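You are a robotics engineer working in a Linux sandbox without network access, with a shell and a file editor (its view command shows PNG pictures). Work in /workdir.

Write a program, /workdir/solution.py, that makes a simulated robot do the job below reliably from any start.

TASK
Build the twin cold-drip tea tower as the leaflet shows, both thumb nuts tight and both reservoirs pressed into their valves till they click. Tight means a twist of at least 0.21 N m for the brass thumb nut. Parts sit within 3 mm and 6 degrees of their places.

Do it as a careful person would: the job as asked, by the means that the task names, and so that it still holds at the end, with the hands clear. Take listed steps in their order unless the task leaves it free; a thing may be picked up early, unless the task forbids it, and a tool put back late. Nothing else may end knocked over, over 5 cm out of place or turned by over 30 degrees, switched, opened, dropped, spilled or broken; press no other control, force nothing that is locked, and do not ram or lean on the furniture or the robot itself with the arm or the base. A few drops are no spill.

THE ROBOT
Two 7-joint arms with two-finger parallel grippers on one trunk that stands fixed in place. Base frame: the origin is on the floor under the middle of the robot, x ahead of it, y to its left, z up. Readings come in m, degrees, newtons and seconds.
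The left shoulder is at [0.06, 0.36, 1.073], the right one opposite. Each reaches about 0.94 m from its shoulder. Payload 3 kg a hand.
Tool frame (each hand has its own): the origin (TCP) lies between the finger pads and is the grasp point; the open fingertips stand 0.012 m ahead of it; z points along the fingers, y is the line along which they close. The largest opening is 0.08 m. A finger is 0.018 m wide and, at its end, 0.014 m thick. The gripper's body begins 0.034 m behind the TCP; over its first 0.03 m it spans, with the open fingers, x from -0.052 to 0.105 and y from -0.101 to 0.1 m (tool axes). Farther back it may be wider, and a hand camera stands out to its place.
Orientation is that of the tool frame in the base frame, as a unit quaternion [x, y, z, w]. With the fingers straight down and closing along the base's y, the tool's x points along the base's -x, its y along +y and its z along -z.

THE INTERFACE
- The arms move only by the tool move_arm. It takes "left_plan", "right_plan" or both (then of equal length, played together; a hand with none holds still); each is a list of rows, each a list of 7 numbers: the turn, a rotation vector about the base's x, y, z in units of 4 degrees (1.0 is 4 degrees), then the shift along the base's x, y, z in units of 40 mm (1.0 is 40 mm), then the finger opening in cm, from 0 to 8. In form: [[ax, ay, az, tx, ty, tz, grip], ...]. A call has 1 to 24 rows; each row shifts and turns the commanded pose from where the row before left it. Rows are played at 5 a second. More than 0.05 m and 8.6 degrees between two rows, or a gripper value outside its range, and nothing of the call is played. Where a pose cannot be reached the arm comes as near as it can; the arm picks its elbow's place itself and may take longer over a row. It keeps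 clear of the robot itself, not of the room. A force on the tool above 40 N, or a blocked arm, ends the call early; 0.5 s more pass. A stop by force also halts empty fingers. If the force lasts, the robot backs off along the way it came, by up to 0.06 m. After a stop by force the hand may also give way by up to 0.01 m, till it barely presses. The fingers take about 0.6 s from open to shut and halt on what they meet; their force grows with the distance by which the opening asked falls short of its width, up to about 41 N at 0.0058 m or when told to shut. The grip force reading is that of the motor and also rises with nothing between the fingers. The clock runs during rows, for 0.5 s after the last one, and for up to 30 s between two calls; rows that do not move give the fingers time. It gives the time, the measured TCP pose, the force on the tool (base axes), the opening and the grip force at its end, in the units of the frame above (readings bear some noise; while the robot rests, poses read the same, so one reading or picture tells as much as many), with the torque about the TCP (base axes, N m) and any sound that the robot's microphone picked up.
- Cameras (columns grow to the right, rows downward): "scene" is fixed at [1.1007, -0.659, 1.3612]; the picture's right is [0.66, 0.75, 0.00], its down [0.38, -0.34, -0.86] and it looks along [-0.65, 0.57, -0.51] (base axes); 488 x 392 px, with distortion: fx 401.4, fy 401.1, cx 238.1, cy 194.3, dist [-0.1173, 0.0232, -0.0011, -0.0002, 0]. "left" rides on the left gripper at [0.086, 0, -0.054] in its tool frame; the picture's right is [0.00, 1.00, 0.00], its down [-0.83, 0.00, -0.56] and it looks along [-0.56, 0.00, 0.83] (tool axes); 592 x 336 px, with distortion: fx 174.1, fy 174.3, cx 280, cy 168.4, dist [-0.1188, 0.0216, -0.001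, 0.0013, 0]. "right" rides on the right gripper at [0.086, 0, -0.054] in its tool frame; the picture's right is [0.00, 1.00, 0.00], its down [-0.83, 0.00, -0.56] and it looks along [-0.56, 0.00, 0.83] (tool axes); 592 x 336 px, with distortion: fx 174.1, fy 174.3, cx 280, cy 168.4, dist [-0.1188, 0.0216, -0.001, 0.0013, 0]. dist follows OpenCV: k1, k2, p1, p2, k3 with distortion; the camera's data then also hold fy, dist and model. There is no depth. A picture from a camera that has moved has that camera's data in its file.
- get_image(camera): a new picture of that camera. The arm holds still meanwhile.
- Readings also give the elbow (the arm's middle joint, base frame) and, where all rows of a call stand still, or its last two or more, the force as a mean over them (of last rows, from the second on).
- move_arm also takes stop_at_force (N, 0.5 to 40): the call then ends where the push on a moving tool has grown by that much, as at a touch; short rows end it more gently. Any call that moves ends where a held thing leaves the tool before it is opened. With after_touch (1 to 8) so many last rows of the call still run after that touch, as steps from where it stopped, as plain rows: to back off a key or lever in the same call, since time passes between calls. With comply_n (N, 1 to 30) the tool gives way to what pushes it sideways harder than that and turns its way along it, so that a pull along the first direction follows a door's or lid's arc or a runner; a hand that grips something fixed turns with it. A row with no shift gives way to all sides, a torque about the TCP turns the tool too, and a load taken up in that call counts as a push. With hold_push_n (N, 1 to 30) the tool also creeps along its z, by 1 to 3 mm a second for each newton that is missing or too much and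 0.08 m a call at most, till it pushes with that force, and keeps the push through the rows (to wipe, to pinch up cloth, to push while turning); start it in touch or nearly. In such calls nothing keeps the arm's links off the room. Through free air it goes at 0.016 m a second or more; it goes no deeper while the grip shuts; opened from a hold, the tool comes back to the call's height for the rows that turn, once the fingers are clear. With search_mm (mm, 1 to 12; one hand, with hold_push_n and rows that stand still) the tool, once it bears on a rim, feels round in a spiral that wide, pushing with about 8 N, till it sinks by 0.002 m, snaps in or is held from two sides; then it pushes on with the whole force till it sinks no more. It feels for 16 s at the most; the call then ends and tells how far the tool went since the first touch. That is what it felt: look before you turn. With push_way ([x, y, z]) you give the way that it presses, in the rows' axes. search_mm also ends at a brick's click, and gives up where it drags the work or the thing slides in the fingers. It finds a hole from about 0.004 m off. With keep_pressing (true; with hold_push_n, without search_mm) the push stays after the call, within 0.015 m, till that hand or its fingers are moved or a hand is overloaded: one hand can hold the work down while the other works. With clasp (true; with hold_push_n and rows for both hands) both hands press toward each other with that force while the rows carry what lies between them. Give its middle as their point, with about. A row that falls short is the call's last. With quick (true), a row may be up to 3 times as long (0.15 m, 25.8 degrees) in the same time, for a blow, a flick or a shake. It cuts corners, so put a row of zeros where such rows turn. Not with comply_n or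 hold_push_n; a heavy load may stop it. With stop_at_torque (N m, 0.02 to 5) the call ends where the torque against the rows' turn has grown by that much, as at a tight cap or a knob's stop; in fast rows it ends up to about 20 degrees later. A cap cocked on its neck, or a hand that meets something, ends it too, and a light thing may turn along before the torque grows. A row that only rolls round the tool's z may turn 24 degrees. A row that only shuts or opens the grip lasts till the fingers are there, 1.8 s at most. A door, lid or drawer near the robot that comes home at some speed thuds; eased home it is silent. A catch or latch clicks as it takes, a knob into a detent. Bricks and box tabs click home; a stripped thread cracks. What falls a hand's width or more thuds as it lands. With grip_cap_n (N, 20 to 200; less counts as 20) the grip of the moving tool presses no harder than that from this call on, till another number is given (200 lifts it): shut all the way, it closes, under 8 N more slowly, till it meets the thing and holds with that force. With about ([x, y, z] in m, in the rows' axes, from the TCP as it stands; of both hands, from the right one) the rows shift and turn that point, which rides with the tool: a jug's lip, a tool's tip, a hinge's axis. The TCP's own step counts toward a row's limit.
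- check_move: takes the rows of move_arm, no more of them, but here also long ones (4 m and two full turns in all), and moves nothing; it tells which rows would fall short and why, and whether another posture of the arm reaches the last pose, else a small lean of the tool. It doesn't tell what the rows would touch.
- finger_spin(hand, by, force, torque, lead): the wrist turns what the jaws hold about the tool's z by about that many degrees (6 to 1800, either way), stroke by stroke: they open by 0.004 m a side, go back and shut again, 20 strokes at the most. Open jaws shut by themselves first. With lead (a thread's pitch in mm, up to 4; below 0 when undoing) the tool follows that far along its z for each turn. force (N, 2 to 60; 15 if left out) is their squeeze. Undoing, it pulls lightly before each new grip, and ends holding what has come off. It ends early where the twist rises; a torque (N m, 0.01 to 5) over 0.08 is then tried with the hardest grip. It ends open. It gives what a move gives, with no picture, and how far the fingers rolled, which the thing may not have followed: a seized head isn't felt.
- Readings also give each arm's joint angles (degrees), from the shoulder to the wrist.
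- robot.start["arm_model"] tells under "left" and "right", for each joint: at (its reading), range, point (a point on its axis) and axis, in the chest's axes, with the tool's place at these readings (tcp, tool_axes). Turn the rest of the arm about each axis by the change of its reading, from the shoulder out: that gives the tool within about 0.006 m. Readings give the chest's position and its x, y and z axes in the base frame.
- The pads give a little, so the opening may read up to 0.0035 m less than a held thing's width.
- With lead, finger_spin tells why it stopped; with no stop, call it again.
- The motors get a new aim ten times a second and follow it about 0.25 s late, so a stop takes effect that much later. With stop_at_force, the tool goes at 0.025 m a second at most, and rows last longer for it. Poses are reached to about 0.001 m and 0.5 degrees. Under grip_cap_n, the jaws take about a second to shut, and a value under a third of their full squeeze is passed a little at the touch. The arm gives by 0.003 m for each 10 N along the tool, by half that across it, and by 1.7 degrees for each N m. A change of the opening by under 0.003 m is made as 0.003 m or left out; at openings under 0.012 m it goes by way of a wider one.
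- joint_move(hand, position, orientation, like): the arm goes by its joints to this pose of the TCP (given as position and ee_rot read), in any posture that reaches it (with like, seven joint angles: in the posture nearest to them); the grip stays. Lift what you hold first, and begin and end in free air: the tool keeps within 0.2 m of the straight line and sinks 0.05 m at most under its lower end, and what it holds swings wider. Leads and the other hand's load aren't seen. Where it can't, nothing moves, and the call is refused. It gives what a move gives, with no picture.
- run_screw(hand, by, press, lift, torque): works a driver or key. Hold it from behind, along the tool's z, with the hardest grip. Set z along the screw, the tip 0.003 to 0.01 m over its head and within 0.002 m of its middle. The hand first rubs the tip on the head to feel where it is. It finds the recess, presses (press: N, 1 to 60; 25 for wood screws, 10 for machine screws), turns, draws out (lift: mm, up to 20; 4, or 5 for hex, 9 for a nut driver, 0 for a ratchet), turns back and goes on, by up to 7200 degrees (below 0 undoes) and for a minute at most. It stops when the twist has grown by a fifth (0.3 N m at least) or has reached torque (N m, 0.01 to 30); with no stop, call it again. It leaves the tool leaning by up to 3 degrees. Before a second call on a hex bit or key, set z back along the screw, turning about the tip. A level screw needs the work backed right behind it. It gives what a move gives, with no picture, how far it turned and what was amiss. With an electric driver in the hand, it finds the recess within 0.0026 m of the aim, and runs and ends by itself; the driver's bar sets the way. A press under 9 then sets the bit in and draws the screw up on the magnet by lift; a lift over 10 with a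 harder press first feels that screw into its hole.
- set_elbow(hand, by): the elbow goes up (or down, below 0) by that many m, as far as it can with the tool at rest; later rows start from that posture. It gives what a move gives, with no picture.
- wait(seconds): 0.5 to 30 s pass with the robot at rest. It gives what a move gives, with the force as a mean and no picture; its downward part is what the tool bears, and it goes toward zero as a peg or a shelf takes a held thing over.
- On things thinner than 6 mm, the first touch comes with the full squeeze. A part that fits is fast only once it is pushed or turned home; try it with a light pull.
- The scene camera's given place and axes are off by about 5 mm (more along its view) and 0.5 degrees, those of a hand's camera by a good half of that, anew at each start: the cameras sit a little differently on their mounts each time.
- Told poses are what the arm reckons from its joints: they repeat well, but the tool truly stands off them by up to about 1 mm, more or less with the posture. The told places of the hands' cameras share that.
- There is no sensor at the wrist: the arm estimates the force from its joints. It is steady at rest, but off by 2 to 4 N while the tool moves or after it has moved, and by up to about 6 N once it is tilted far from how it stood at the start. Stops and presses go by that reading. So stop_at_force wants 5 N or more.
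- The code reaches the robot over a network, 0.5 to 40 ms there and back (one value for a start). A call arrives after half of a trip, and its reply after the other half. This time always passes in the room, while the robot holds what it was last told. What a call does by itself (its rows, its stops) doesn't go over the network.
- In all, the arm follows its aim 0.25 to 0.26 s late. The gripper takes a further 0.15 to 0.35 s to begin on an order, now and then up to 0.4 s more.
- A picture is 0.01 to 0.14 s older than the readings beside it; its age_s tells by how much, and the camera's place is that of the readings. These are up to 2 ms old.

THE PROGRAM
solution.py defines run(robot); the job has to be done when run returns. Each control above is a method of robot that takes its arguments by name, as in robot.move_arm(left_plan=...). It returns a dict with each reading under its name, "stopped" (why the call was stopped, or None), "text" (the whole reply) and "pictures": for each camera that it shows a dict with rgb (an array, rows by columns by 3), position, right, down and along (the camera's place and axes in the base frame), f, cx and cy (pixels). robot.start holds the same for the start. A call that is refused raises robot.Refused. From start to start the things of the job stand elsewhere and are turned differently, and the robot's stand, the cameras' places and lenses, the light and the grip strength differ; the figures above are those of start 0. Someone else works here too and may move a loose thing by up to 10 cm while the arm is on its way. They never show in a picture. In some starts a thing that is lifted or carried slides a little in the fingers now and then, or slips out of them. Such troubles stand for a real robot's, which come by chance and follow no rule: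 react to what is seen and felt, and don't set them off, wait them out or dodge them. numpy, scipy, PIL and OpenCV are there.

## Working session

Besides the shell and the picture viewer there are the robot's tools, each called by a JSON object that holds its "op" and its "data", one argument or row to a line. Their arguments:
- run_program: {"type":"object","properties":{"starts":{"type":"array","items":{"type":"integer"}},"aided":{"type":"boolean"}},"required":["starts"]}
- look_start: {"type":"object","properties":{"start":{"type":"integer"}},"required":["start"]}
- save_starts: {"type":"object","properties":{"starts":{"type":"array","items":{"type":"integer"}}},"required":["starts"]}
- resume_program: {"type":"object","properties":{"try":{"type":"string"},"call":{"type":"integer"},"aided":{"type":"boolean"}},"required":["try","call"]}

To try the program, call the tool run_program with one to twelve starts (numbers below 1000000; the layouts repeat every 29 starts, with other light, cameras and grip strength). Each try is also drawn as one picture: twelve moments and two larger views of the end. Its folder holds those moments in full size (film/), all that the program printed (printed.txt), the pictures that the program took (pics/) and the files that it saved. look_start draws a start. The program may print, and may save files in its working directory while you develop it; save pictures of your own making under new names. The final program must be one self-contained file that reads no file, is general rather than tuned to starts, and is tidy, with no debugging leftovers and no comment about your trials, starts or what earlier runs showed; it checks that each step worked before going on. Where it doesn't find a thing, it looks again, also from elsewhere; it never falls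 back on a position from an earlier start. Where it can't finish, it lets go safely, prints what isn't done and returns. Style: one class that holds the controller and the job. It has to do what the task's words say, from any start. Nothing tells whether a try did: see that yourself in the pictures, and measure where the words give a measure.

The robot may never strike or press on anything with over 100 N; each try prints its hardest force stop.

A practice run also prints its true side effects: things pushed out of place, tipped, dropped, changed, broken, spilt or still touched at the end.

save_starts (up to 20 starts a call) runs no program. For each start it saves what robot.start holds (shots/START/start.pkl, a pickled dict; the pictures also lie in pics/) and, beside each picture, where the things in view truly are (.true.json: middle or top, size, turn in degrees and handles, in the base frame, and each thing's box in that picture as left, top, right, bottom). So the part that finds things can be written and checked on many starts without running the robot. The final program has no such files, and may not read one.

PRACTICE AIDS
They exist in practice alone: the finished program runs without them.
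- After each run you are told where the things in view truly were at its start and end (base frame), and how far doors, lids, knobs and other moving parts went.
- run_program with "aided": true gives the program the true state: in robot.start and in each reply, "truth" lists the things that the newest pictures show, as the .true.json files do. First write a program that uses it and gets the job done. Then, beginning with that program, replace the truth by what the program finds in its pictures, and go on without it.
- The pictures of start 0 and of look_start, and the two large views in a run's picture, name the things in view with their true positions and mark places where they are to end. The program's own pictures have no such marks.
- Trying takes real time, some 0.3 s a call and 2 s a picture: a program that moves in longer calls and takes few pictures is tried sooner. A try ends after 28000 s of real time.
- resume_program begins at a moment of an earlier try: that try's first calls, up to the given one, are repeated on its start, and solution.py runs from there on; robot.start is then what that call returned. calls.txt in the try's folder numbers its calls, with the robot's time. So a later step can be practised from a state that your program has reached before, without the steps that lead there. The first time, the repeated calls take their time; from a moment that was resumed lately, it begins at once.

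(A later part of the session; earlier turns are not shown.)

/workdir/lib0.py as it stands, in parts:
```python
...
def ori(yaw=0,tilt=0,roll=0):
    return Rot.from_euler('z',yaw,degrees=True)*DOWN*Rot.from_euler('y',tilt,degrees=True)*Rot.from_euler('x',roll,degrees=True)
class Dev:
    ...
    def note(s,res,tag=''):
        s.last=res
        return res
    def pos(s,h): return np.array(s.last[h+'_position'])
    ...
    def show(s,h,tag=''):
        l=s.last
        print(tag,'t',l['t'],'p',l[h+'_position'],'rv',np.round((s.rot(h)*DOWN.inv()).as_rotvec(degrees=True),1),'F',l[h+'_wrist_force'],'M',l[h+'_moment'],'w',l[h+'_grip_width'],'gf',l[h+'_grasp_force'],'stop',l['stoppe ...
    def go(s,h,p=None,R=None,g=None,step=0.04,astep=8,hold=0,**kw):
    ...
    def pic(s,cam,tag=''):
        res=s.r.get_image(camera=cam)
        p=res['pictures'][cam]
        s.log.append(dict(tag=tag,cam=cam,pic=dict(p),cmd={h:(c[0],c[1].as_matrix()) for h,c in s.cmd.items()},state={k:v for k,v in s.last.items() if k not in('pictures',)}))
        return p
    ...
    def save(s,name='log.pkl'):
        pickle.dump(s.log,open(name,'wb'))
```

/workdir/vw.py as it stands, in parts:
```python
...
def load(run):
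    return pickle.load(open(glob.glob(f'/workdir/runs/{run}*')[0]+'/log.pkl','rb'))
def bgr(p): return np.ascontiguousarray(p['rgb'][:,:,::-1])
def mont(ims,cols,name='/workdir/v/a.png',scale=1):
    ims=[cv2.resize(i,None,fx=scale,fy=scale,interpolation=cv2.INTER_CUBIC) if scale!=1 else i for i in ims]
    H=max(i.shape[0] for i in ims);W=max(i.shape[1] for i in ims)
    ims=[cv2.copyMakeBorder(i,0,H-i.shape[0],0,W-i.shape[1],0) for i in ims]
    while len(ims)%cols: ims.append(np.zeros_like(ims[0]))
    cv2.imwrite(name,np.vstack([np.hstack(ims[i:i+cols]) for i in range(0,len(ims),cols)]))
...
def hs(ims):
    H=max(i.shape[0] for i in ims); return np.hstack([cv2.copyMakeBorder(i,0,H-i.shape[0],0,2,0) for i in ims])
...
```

```bash
cd /workdir; cat fit0.py; cat t_cal.py; cat solution.py | tail -40
```

```text
import numpy as np, cv2
from types import SimpleNamespace as NS
from scipy.spatial.transform import Rotation as Rot
MR=Rot.from_euler('xyz',[-34.24,0,90],degrees=True).as_matrix(); MT=np.array([0.0859,0,-0.0543])
def rv(v): return cv2.Rodrigues(np.asarray(v,float))[0]
def mkview(p,hand):
    C=np.c_[p['right'],p['down'],p['along']]; u,_,vt=np.linalg.svd(C); R=u@vt@MR.T
    return NS(hand=hand,R=R,p=p['position']-R@MT,img=p['rgb'].astype(np.float32),K=(p['f'],p['fy'],p['cx'],p['cy']),dist=p['dist'],rgb=p['rgb'])
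def cam(v,m):
    return v.R@rv(m[3:])@MR, v.p+v.R@(MT+m[:3])
def pix(v,Y):
    z=np.maximum(Y[...,2],1e-4);x=Y[...,0]/z;y=Y[...,1]/z;k1,k2,p1,p2,k3=v.dist;r2=x*x+y*y;k=1+r2*(k1+r2*(k2+r2*k3))
    return np.stack([v.K[0]*(x*k+2*p1*x*y+p2*(r2+2*x*x))+v.K[2],v.K[1]*(y*k+p1*(r2+2*y*y)+2*p2*x*y)+v.K[3]],-1)
def outline(prims,eye,px=2.0):
    P=[];T=[];I=[]
    for i,pr in enumerate(prims):
        if pr[0]=='ring':
            _,x,y,z,r,mode=pr[:6]; c=np.array([x,y,z]); n=int(np.clip(2*np.pi*r*174/np.linalg.norm(eye-c)/px,12,120))
            a=np.arange(n)*2*np.pi/n; d=np.c_[np.cos(a),np.sin(a),0*a]; f=d@(eye-c)-r
            k={'all':f>-9,'near':f>0,'far':f<0}[mode]
            p=(c+r*d)[k];t=np.c_[-d[:,1],d[:,0],0*a][k]
        elif pr[0]=='side':
            _,x,y,z0,z1,r=pr[:6]; e=eye[:2]-[x,y]; D=np.linalg.norm(e)
            if D<2*r: continue
            a0=np.arctan2(e[1],e[0]);b=np.arccos(r/D)
            n=int(np.clip(abs(np.arctan2(D,eye[2]-z1)-np.arctan2(D,eye[2]-z0))*174/px,2,60)); zs=z0+(np.arange(n)+.5)/n*(z1-z0)
            p=np.vstack([np.c_[np.full(n,x+r*np.cos(a0+s*b)),np.full(n,y+r*np.sin(a0+s*b)),zs] for s in(1,-1)])
            t=np.vstack([np.tile([0,0,s],(n,1)) for s in (1.,-1.)])
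        else:
            a,b=np.array(pr[1]),np.array(pr[2]); n=int(np.clip(np.linalg.norm(b-a)*174/np.linalg.norm(eye-(a+b)/2)/px,3,80))
            p=a+((np.arange(n)+.5)/n)[:,None]*(b-a);t=np.tile((b-a)/np.linalg.norm(b-a),(n,1))
        P.append(p);T.append(t);I.append(np.full(len(p),i))
    return np.vstack(P),np.vstack(T),np.concatenate(I)
def edges(v,uv,tg,rng,pol):
    n=np.c_[tg[:,1],-tg[:,0]]
    s=np.arange(-rng-1,rng+1.01,0.25)
    prof=0
    for w in(-0.8,0,0.8):
        q=(uv[:,None]+s[None,:,None]*n[:,None]+w*tg[:,None]).astype(np.float32)
        prof=prof+cv2.remap(v.img,q[...,0],q[...,1],cv2.INTER_CUBIC)/3
    g=prof[:,4:]-prof[:,:-4]; s=s[2:-2]
    m=np.linalg.norm(g,axis=2)
    m=np.where((pol[:,None]==0)|(pol[:,None]*g.sum(2)>0),m,0)
    pk=(m[:,1:-1]>=m[:,:-2])&(m[:,1:-1]>m[:,2:])
    sc=np.where(pk,m[:,1:-1]*np.exp(-0.5*(s[1:-1]/rng)**2),0); k=sc.argmax(1)+1; i=np.arange(len(k))
    a,b,c=m[i,k-1],m[i,k],m[i,k+1]
    off=s[k]+0.25*np.clip(0.5*(a-c)/np.minimum(a-2*b+c,-1e-6),-.5,.5)
    return n,off,np.where(sc.max(1)>0,b,0)
def free(v,uv):
    H,W=v.img.shape[:2]
    ok=(uv[:,0]>3)&(uv[:,0]<W-4)&(uv[:,1]>3)&(uv[:,1]<285)
    d=np.abs(uv[:,0]-v.K[2])
    return ok&~((uv[:,1]>208)&(d>55)&(d<112+(uv[:,1]-208)*0.9))
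from vw import *
from fit0 import *
from scipy.optimize import least_squares
import sys
np.set_printoptions(precision=2,suppress=True,linewidth=200)
L=[l for l in load(sys.argv[1]) if l['tag']=='cal']
def base(d):
    zt,rr,ro,rs,rrod,hx,hy,zs,so=d
    pr=[]
    c=[(-hx,-hy,zt),(hx,-hy,zt),(hx,hy,zt),(-hx,hy,zt)]
    for i in range(4): pr.append(('line',c[i],c[(i+1)%4]))
    for s in(-1,1):
        pr+=[('side',s*ro,0,zt+.005,zs-0.005,rs),('side',s*ro,0,zs+0.01,0.985,rrod),('ring',s*so,0,zt,rr,'near')]
    return pr
D0=np.array([0.768,0.029,0.112,0.0085,0.004,0.135,0.055,0.851,0.042])
for hand in('right','left'):
    V=[mkview(l['pic'],hand) for l in L if l['cam']==hand]
    x=np.r_[np.zeros(6),0.512,-0.0595,0,0,0,np.radians(2),D0,np.zeros(6*len(V))]
    def local(x,i):
        v=V[i];Rc,pc=cam(v,x[:6]);e=x[21+6*i:27+6*i];Rc=rv(e[3:])@Rc;pc=pc+e[:3]
        Ro=rv(x[9:12]); o=np.array([0,0,0.768])
        return Ro.T@Rc,Ro.T@(pc-x[6:9]-o)+o
    for it,rng in enumerate([6,4,3,2,1.5,1.5]):
        obs=[]
        for i,v in enumerate(V):
            Rc,pc=local(x,i);P,T,I=outline(base(x[12:21]),pc);Y=(P-pc)@Rc;uv=pix(v,Y);t=pix(v,Y+1e-4*T@Rc)-uv;t/=np.linalg.norm(t,axis=1)[:,None]
            ok=free(v,uv)&(Y[:,2]>0.02)
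            n,off,st=edges(v,uv,t,rng,np.where(I<4,-1,0)*0)
            ok&=st>6
            Ps=[]
            for k in range(9):
                d=x[12:21].copy();d[k]+=1e-7;P2=outline(base(d),pc)[0];Ps.append((P2-P)/1e-7 if P2.shape==P.shape else 0*P)
            obs.append((P[ok],np.array(Ps)[:,ok],n[ok],(uv+off[:,None]*n)[ok],I[ok]))
        d0=x[12:21].copy()
        def res(x):
            r=[]
            for i,v in enumerate(V):
                P,Ps,n,q,I=obs[i];Rc,pc=local(x,i)
                r.append(((pix(v,(P+np.tensordot(x[12:21]-d0,Ps,1)-pc)@Rc)-q)*n).sum(1))
            return np.concatenate(r)
        sig=np.r_[[.003]*3,[.006]*3,1,1,.001,.002,.002,1,[0.002 if it>1 else 1e-6]*9,np.tile([.0003]*3+[.0005]*3,len(V))*(1 if it>1 else 1e-3)]
        sig[12+5]=1e-6
        mu=np.r_[np.zeros(6),x[6:8],0,0,0,x[11],D0,np.zeros(6*len(V))]
        for k in range(3):
            r=res(x);J=np.array([(res(x+1e-6*e)-r)/1e-6 for e in np.eye(len(x))]).T
            w=1/(1+(r/(0.25*rng))**2)**2/0.6**2
            H=J.T@(w[:,None]*J)+np.diag(1/sig**2)
            x=x-np.linalg.solve(H,J.T@(w*r)+(x-mu)/sig**2)
    r=res(x);I=np.concatenate([o[4] for o in obs])
    print(hand,'mount',x[:3]*1000,np.degrees(x[3:6]),'+-',np.sqrt(np.diag(np.linalg.inv(H)))[:6]*[1000,1000,1000,57,57,57]);print('base',x[6:9]*1000,np.degrees(x[9:12]),'dims',x[12:21]*1000,'mad',np.median(abs(r)),[round(float(np.median(abs(r[I==k]))),2) for k in range(10)])
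    print((x[21:].reshape(-1,6)*[1000,1000,1000,57,57,57]).T)
    ims=[]
    for i in (0,3,6,9):
        im=cv2.resize(V[i].rgb[:,:,::-1],None,fx=3,fy=3,interpolation=cv2.INTER_CUBIC);Rc,pc=local(x,i)
        for u in pix(V[i],(outline(base(x[12:21]),pc,4)[0]-pc)@Rc): cv2.circle(im,tuple(np.clip(np.round((u+.5)*3-.5),-999,9999).astype(int)),1,(0,255,0),-1)
        ims.append(im[:800,400:1300])
    mont(ims,2,f'v/{hand}.png')
        d=p-p0; rv=(R*R0.inv()).as_rotvec(degrees=True)
        n=int(max(1,np.ceil(np.linalg.norm(d)/step),np.ceil(np.linalg.norm(rv)/astep)))
        rows=[list(rv/n/4)+list(d/n/0.04)+[s.grip[h]]]*n+[[0]*6+[s.grip[h]]]*hold
        s.cmd[h]=(p,R)
        for i in range(0,len(rows),24):
            res=s.note(s.r.move_arm(**{h+'_plan':[[float(x) for x in r] for r in rows[i:i+24]]},**kw))
            if res['stopped']:
                print('STOP',res['stopped']); s.cmd[h]=(s.pos(h),s.rot(h)); break
        return res
    def pic(s,cam,tag=''):
        res=s.r.get_image(camera=cam)
        p=res['pictures'][cam]
        s.log.append(dict(tag=tag,cam=cam,pic=dict(p),cmd={h:(c[0],c[1].as_matrix()) for h,c in s.cmd.items()},state={k:v for k,v in s.last.items() if k not in('pictures',)}))
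        return p
    def err(s,h,tag=''):
        p=s.pic(h,tag); R=Rot.from_matrix(np.c_[p['right'],p['down'],p['along']])*MR.inv(); t=p['position']-R.apply(MT)
        print(tag,'cam',np.round((t-s.cmd[h][0])*1000,1),np.round((R*s.cmd[h][1].inv()).as_rotvec(degrees=True),2),'tcp',np.round((s.pos(h)-s.cmd[h][0])*1000,1),np.round((s.rot(h)*s.cmd[h][1].inv()).as_rotvec(degrees=True),2))
    def save(s,name='log.pkl'):
        pickle.dump(s.log,open(name,'wb'))
def both(d,T,hold=2):
    n=1;D={}
    for h,(p,R) in T.items():
        p=np.array(p,float);p0,R0=d.cmd[h];D[h]=(p-p0,(R*R0.inv()).as_rotvec(degrees=True));d.cmd[h]=(p,R)
        n=int(max(n,np.ceil(np.linalg.norm(D[h][0])/0.045),np.ceil(np.linalg.norm(D[h][1])/8)))
    r=d.note(d.r.move_arm(**{h+'_plan':[[float(x) for x in list(v[1]/n/4)+list(v[0]/n/0.04)]+[8.]]*n+[[0.]*6+[8.]]*hold for h,v in D.items()}))
    if r['stopped']: print(r['stopped'])
def run(robot):
    d=Dev(robot)
    both(d,{h:(np.r_[d.pos(h)[:2],1.1],ori()) for h in('left','right')},0)
    for x in (0.38,0.51,0.64,0.75):
        both(d,{'left':([x,0.15,1.07],ori()),'right':([x,-0.19,1.07],ori())})
        d.pic('left','sur');d.pic('right','sur')
    if abs(robot.start['left_position'][0]-0.5846)<1e-4:
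        both(d,{'left':([0.5,0.2,1.25],ori(-90,-56)),'right':([0.5,-0.2,1.15],ori())}); d.pic('left','wrist')
        d.go('right',[0.5,-0.1,1.12],ori(0)); d.go('left',[0.5,0.15,1.29],ori(-90,-56),hold=1); d.pic('left','wrist')
        d.go('left',[0.4,0.13,1.29],ori(-90,-56),hold=1); d.pic('left','wrist')
        d.go('left',[0.5,0.2,1.25],ori(-90,-56))
        d.go('right',[0.36,0.0,1.1],ori(0),hold=1)
        d.go('left',[0.6,0.2,1.25],ori(-140,-50),hold=1); d.show('left'); d.pic('left','wrist')
    d.save()
```

View /workdir/start0/pics/000_scene.png

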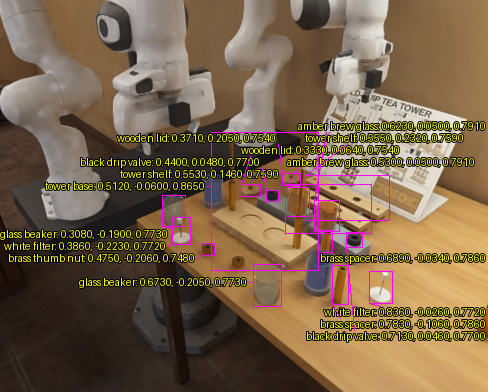

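```bash
cd /workdir; python -c "
from vw import *
L=load('009_start0')
mont([bgr(l['pic']) for l in L if l['tag']=='wrist'],2,'v/a.png',1.5)
mont([bgr(l['pic']) for l in L if l['tag']=='sur'],2,'v/b.png',1.3)
for l in L: print(l['tag'],l['cam'],l['pic']['position'],l['state']['right_position'],l['state']['right_joint angles'])
"
```

```text
sur left [0.2943 0.151  1.1242] [0.3803, -0.1899, 1.0696] [12.8, -34.1, 14.1, 150.8, 8.8, 62.8, 20.5]
sur right [ 0.295  -0.1893  1.1242] [0.3803, -0.1899, 1.0696] [12.8, -34.1, 14.1, 150.8, 8.8, 62.8, 20.5]
sur left [0.4243 0.151  1.1241] [0.5105, -0.1899, 1.0696] [7.5, -11.4, 12.6, 131.4, 2.8, 59.8, 18.5]
sur right [ 0.4252 -0.1891  1.1243] [0.5105, -0.1899, 1.0696] [7.5, -11.4, 12.6, 131.4, 2.8, 59.8, 18.5]
sur left [0.5544 0.1506 1.1244] [0.6398, -0.1901, 1.0703] [5.9, 9.9, 11.2, 106.1, -2.2, 64.2, 17.8]
sur right [ 0.5547 -0.1893  1.1246] [0.6398, -0.1901, 1.0703] [5.9, 9.9, 11.2, 106.1, -2.2, 64.2, 17.8]
sur left [0.6646 0.1507 1.1243] [0.7506, -0.1903, 1.0699] [6.8, 30.7, 9.6, 75.6, -5.1, 74.1, 16.5]
sur right [ 0.6649 -0.1897  1.1242] [0.7506, -0.1903, 1.0699] [6.8, 30.7, 9.6, 75.6, -5.1, 74.1, 16.5]
wrist left [0.5012 0.2941 1.2091] [0.5005, -0.2, 1.1504] [7.2, -16.7, 11.5, 124.6, 3.4, 71.8, 17.1]
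wrist left [0.5006 0.2432 1.2484] [0.5001, -0.1005, 1.1205] [11.0, -8.7, 18.5, 120.6, 2.9, 67.7, 28.2]
wrist left [0.4015 0.2235 1.2486] [0.5, -0.1001, 1.1206] [11.0, -8.7, 18.5, 120.6, 2.9, 67.7, 28.2]
wrist left [0.6757 0.2626 1.2178] [0.3609, -0.0007, 1.1001] [19.4, -17.0, 28.4, 130.4, 8.8, 64.8, 43.0]
```

View /workdir/v/b.png

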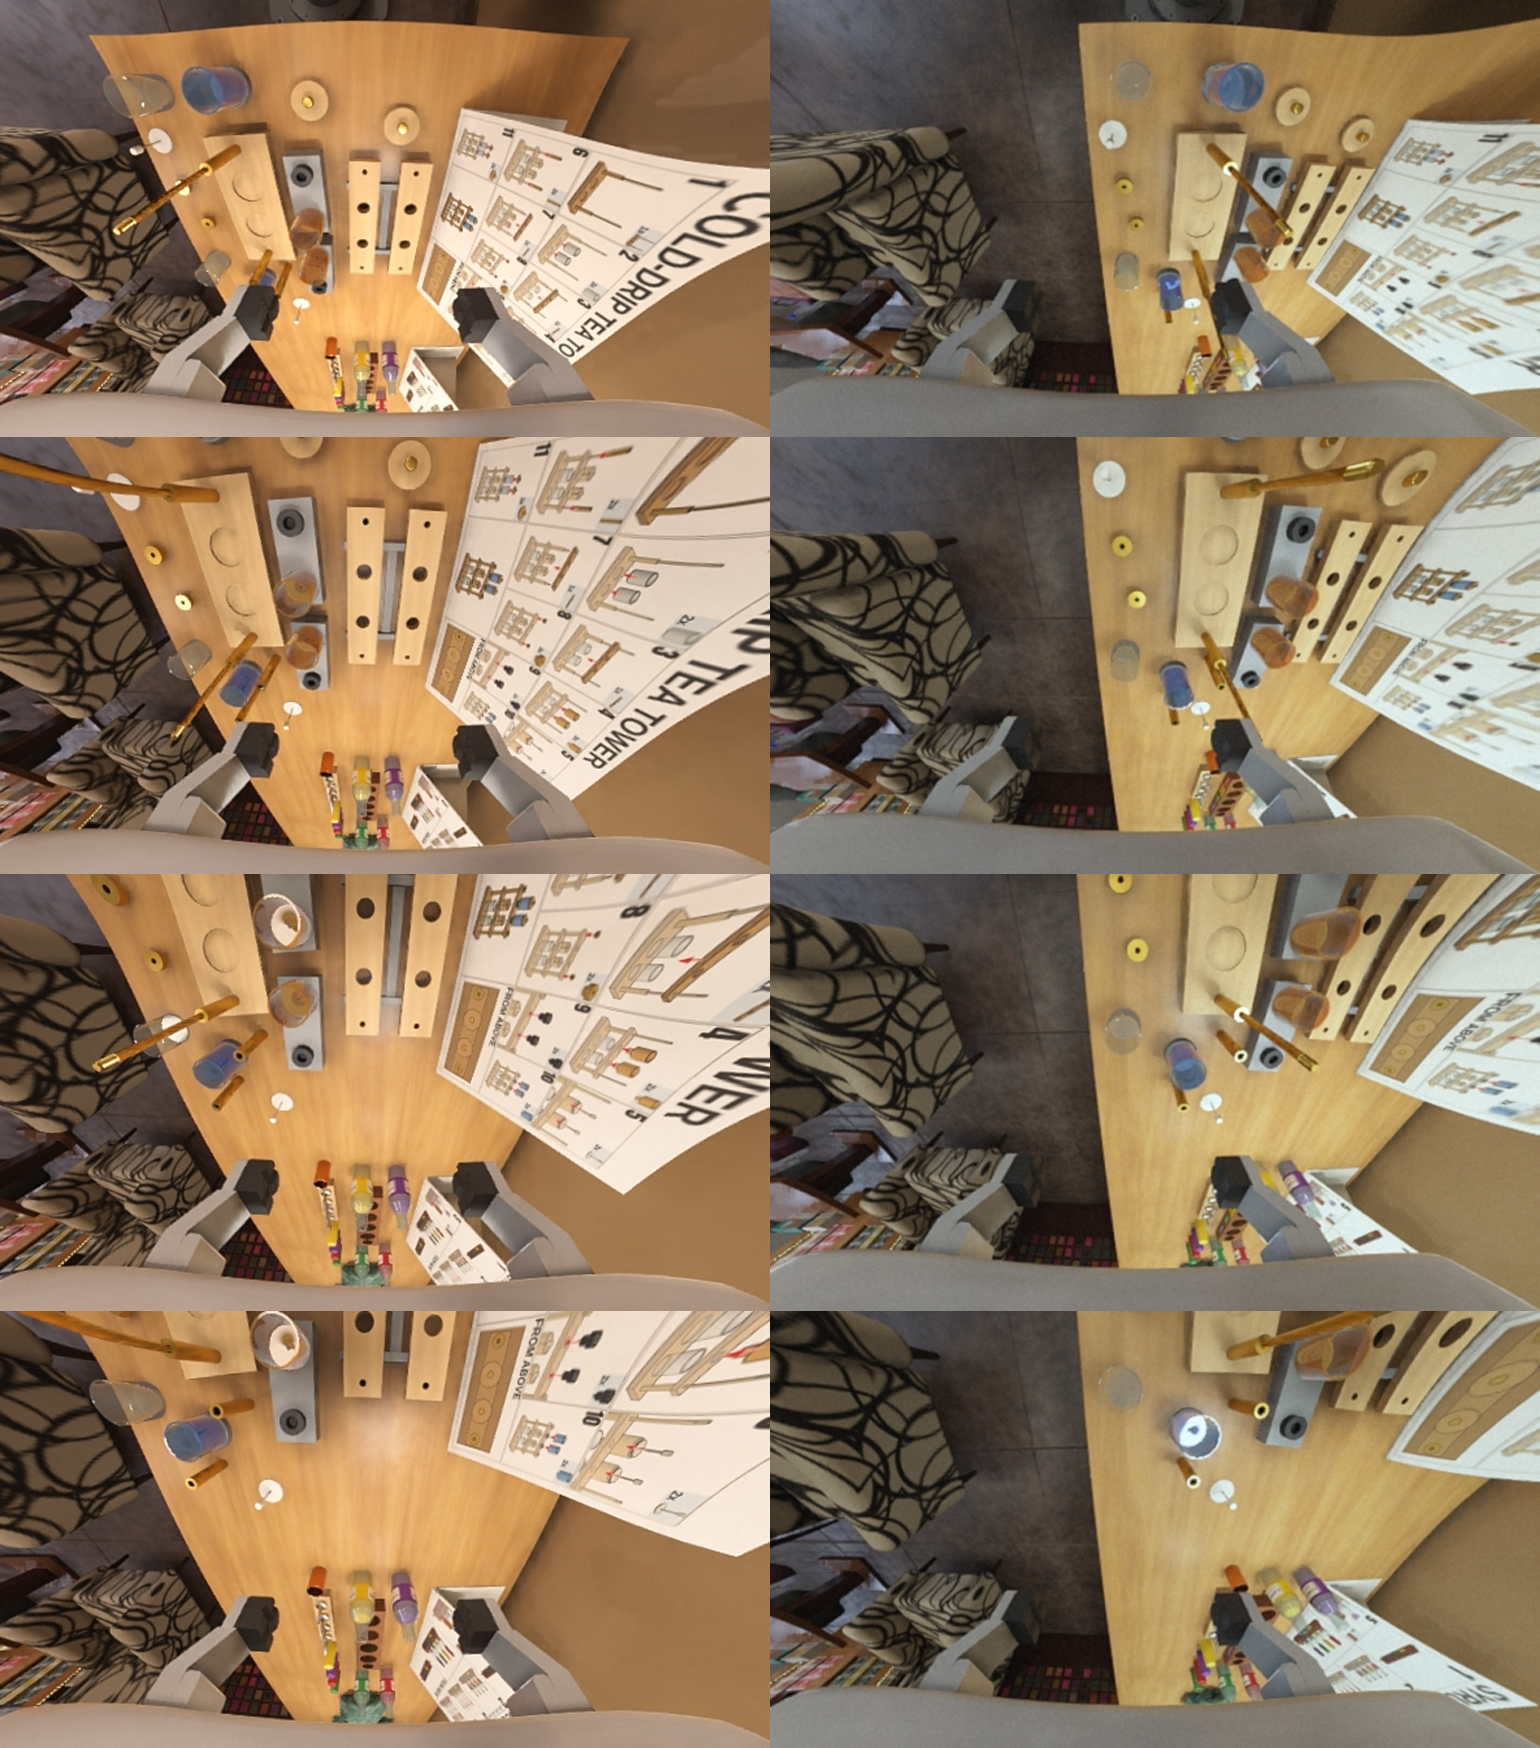

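View /workdir/v/a.png

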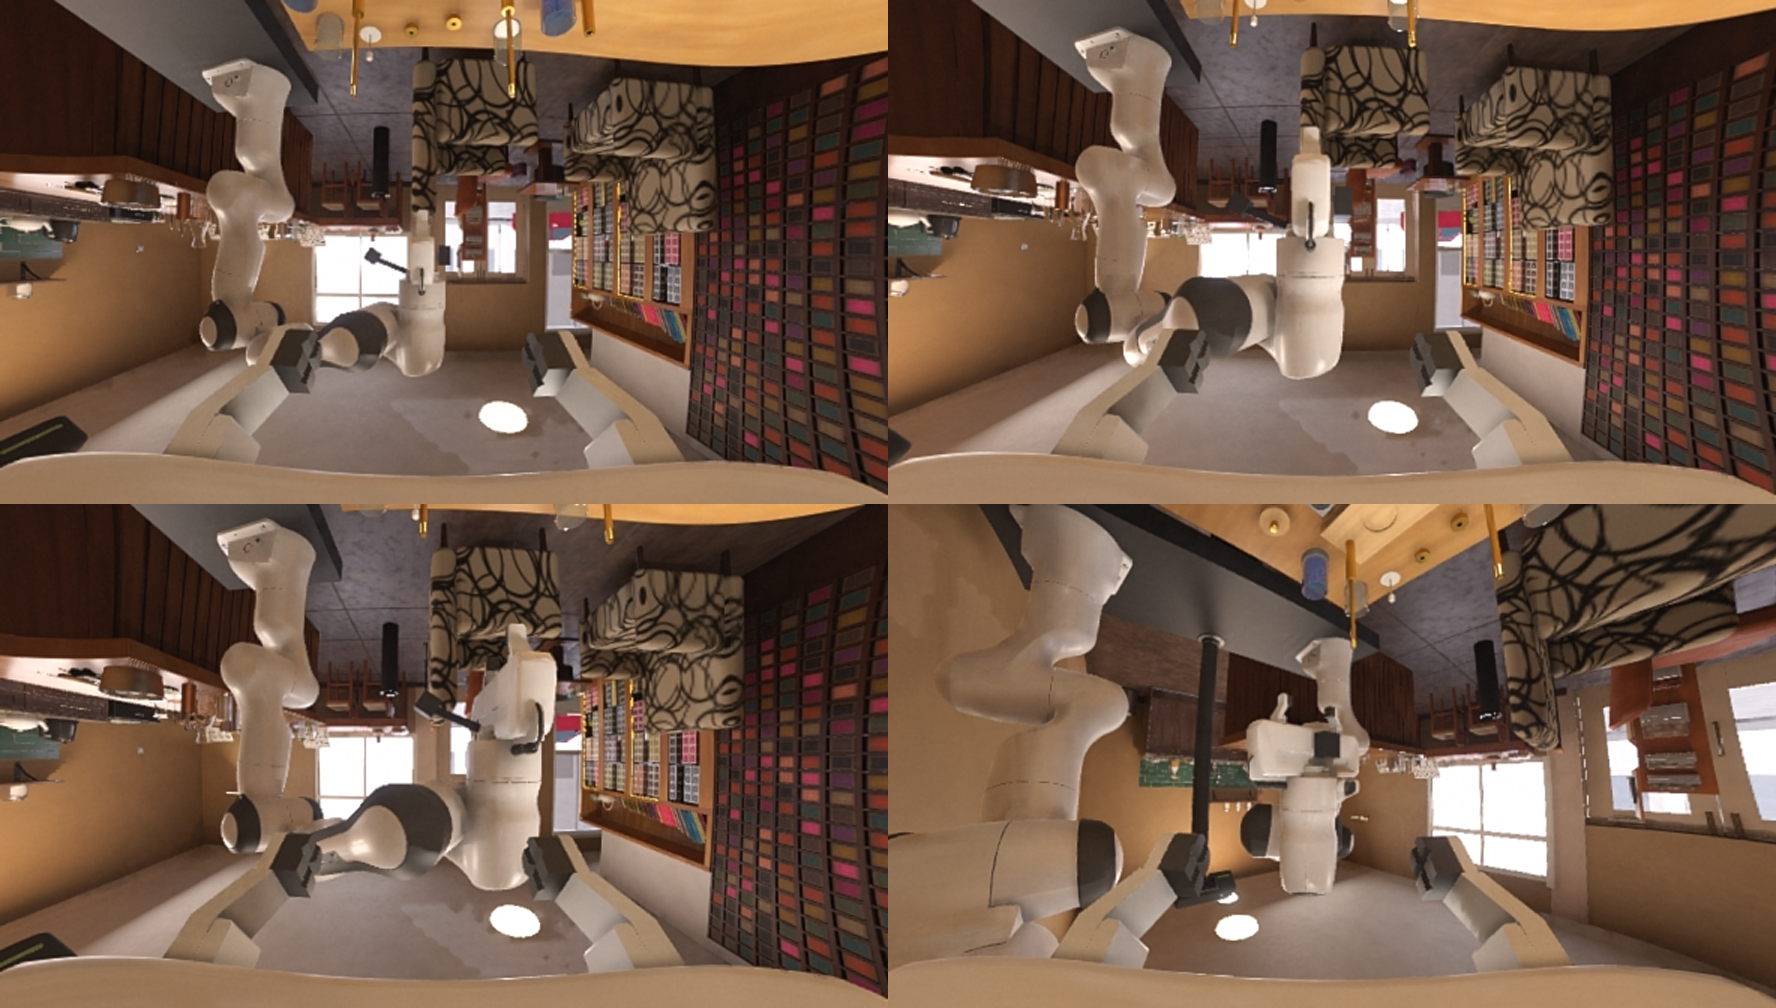

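```bash
cd /workdir; python -c "
import pickle,numpy as np
s=pickle.load(open('shots/0/start.pkl','rb'))
for h in('left','right'):
    m=s['arm_model'][h]
    print(h,m.keys() if isinstance(m,dict) else type(m))
    for k,v in m.items():
        if isinstance(v,list) and isinstance(v[0],dict):
            for j in v: print('  ',j)
        else: print(k,v)
for i in range(1,6):
    s=pickle.load(open(f'shots/{i}/start.pkl','rb')); print(s['chest position'],s['chest axes'][0],s['arm_model']['left']['joints'][1]['point'] if 'joints' in s['arm_model']['left'] else '', s['left_position'],s['right_position'])
from vw import *
L=[l for l in load('009_start0') if l['tag']=='wrist']
a=bgr(L[3]['pic'])[110:280,210:350][::-1,::-1]; b=bgr(L[2]['pic'])[60:280,200:400][::-1,::-1]
sc=cv2.imread('shots/0/pics/000_scene.png')
cv2.imwrite('v/a.png',hs([cv2.resize(a,None,fx=4,fy=4,interpolation=cv2.INTER_CUBIC),cv2.resize(b,None,fx=3,fy=3,interpolation=cv2.INTER_CUBIC),cv2.resize(sc[:170,80:420],None,fx=2,fy=2,interpolation=cv2.INTER_CUBIC)]))
"
cat lib0.py > solution.py; cat >> solution.py <<'E'
def both(d,T,hold=2):
    n=1;D={}
    for h,(p,R) in T.items():
        p=np.array(p,float);p0,R0=d.cmd[h];D[h]=(p-p0,(R*R0.inv()).as_rotvec(degrees=True));d.cmd[h]=(p,R)
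        n=int(max(n,np.ceil(np.linalg.norm(D[h][0])/0.045),np.ceil(np.linalg.norm(D[h][1])/8)))
    r=d.note(d.r.move_arm(**{h+'_plan':[[float(x) for x in list(v[1]/n/4)+list(v[0]/n/0.04)]+[8.]]*n+[[0.]*6+[8.]]*hold for h,v in D.items()}))
    if r['stopped']: print(r['stopped'])
def run(robot):
    d=Dev(robot)
    both(d,{h:(np.r_[d.pos(h)[:2],1.1],ori()) for h in('left','right')},0)
    for x in (0.34,0.45,0.56,0.67,0.77):
        both(d,{'left':([x,0.16,1.06],ori()),'right':([x,-0.17,1.06],ori())})
        d.pic('left','sur');d.pic('right','sur')
    both(d,{'left':([0.5,0.3,1.2],ori()),'right':([0.55,-0.15,1.1],ori(45))},0)
    for yaw,tilt,back,z in((45,-15,0.05,1.1),(90,0,0.04,1.07),(135,25,-0.09,1.07),(180,0,0.09,1.07)):
        a=np.radians(yaw)
        d.go('right',[0.55-back*np.cos(a),-0.05-back*np.sin(a),z],ori(yaw,tilt),hold=3); d.pic('right','cal')
    d.show('right'); print(d.last['right_joint angles'])
    d.save()
E
```

```text
left dict_keys(['at', 'range', 'point', 'axis', 'slides', 'tcp', 'tool_axes'])
at [13.01, 2.18, 6.86, 117.38, -0.39, 60.41, 19.97]
range [[-164.0, 164.0], [-99.0, 99.0], [-164.0, 164.0], [6.0, 174.0], [-164.0, 164.0], [-33.0, 179.0], [-209.0, 119.0]]
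point [[0.06, 0.36, 0.0], [0.06, 0.36, 0.0], [0.0717, 0.3573, 0.3158], [0.1493, 0.3293, 0.3127], [0.5015, 0.2015, 0.195], [0.5015, 0.2015, 0.195], [0.5843, 0.1714, 0.0881]]
axis [[0.0, 0.0, -1.0], [0.2251, 0.9743, 0.0], [-0.0371, 0.0086, -0.9993], [0.3397, 0.9405, -0.0045], [-0.8174, 0.2976, 0.4932], [0.3428, 0.9394, 0.0013], [-0.0011, -0.001, 1.0]]
slides [False, False, False, False, False, False, False]
tcp [0.5844, 0.1715, -0.0119]
tool_axes [[-1.0, 0.0014, -0.0011], [0.0014, 1.0, 0.001], [0.0011, 0.001, -1.0]]
right dict_keys(['at', 'range', 'point', 'axis', 'slides', 'tcp', 'tool_axes'])
at [5.48, -20.76, 5.34, 143.06, 2.21, 57.63, 9.27]
range [[-164.0, 164.0], [-99.0, 99.0], [-164.0, 164.0], [6.0, 174.0], [-164.0, 164.0], [-33.0, 179.0], [-209.0, 119.0]]
point [[0.06, -0.36, 0.0], [0.06, -0.36, 0.0], [-0.0515, -0.3707, 0.2955], [0.0242, -0.3557, 0.3246], [0.3874, -0.2931, 0.1887], [0.3874, -0.2931, 0.1887], [0.4742, -0.2789, 0.0817]]
axis [[0.0, 0.0, 1.0], [-0.0955, 0.9954, 0.0], [-0.3528, -0.0339, 0.9351], [-0.1818, 0.9828, -0.033], [0.8336, 0.1362, -0.5352], [-0.1615, 0.9869, -0.0005], [0.0002, -0.0004, -1.0]]
slides [False, False, False, False, False, False, False]
tcp [0.4742, -0.279, -0.0183]
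tool_axes [[-1.0, -0.0005, -0.0002], [-0.0005, 1.0, -0.0004], [0.0002, -0.0004, -1.0]]
[0.0002, 0.0, 1.0731] [1.0, -0.0002, 0.0]  [0.6517, 0.2138, 1.0279] [0.5415, -0.2609, 1.0125]
[-0.0001, -0.0, 1.0731] [1.0, -0.0002, 0.0]  [0.6311, 0.26, 1.0451] [0.489, -0.2096, 1.001]
[-0.0001, 0.0, 1.073] [1.0, -0.0002, 0.0]  [0.6087, 0.1678, 1.0208] [0.609, -0.2607, 1.0764]
[-0.0, 0.0002, 1.0729] [1.0, -0.0002, 0.0]  [0.5332, 0.1748, 1.0054] [0.5778, -0.3317, 1.0506]
[-0.0, 0.0001, 1.073] [1.0, -0.0002, 0.0]  [0.5693, 0.1221, 0.99] [0.5744, -0.3153, 1.0484]
```

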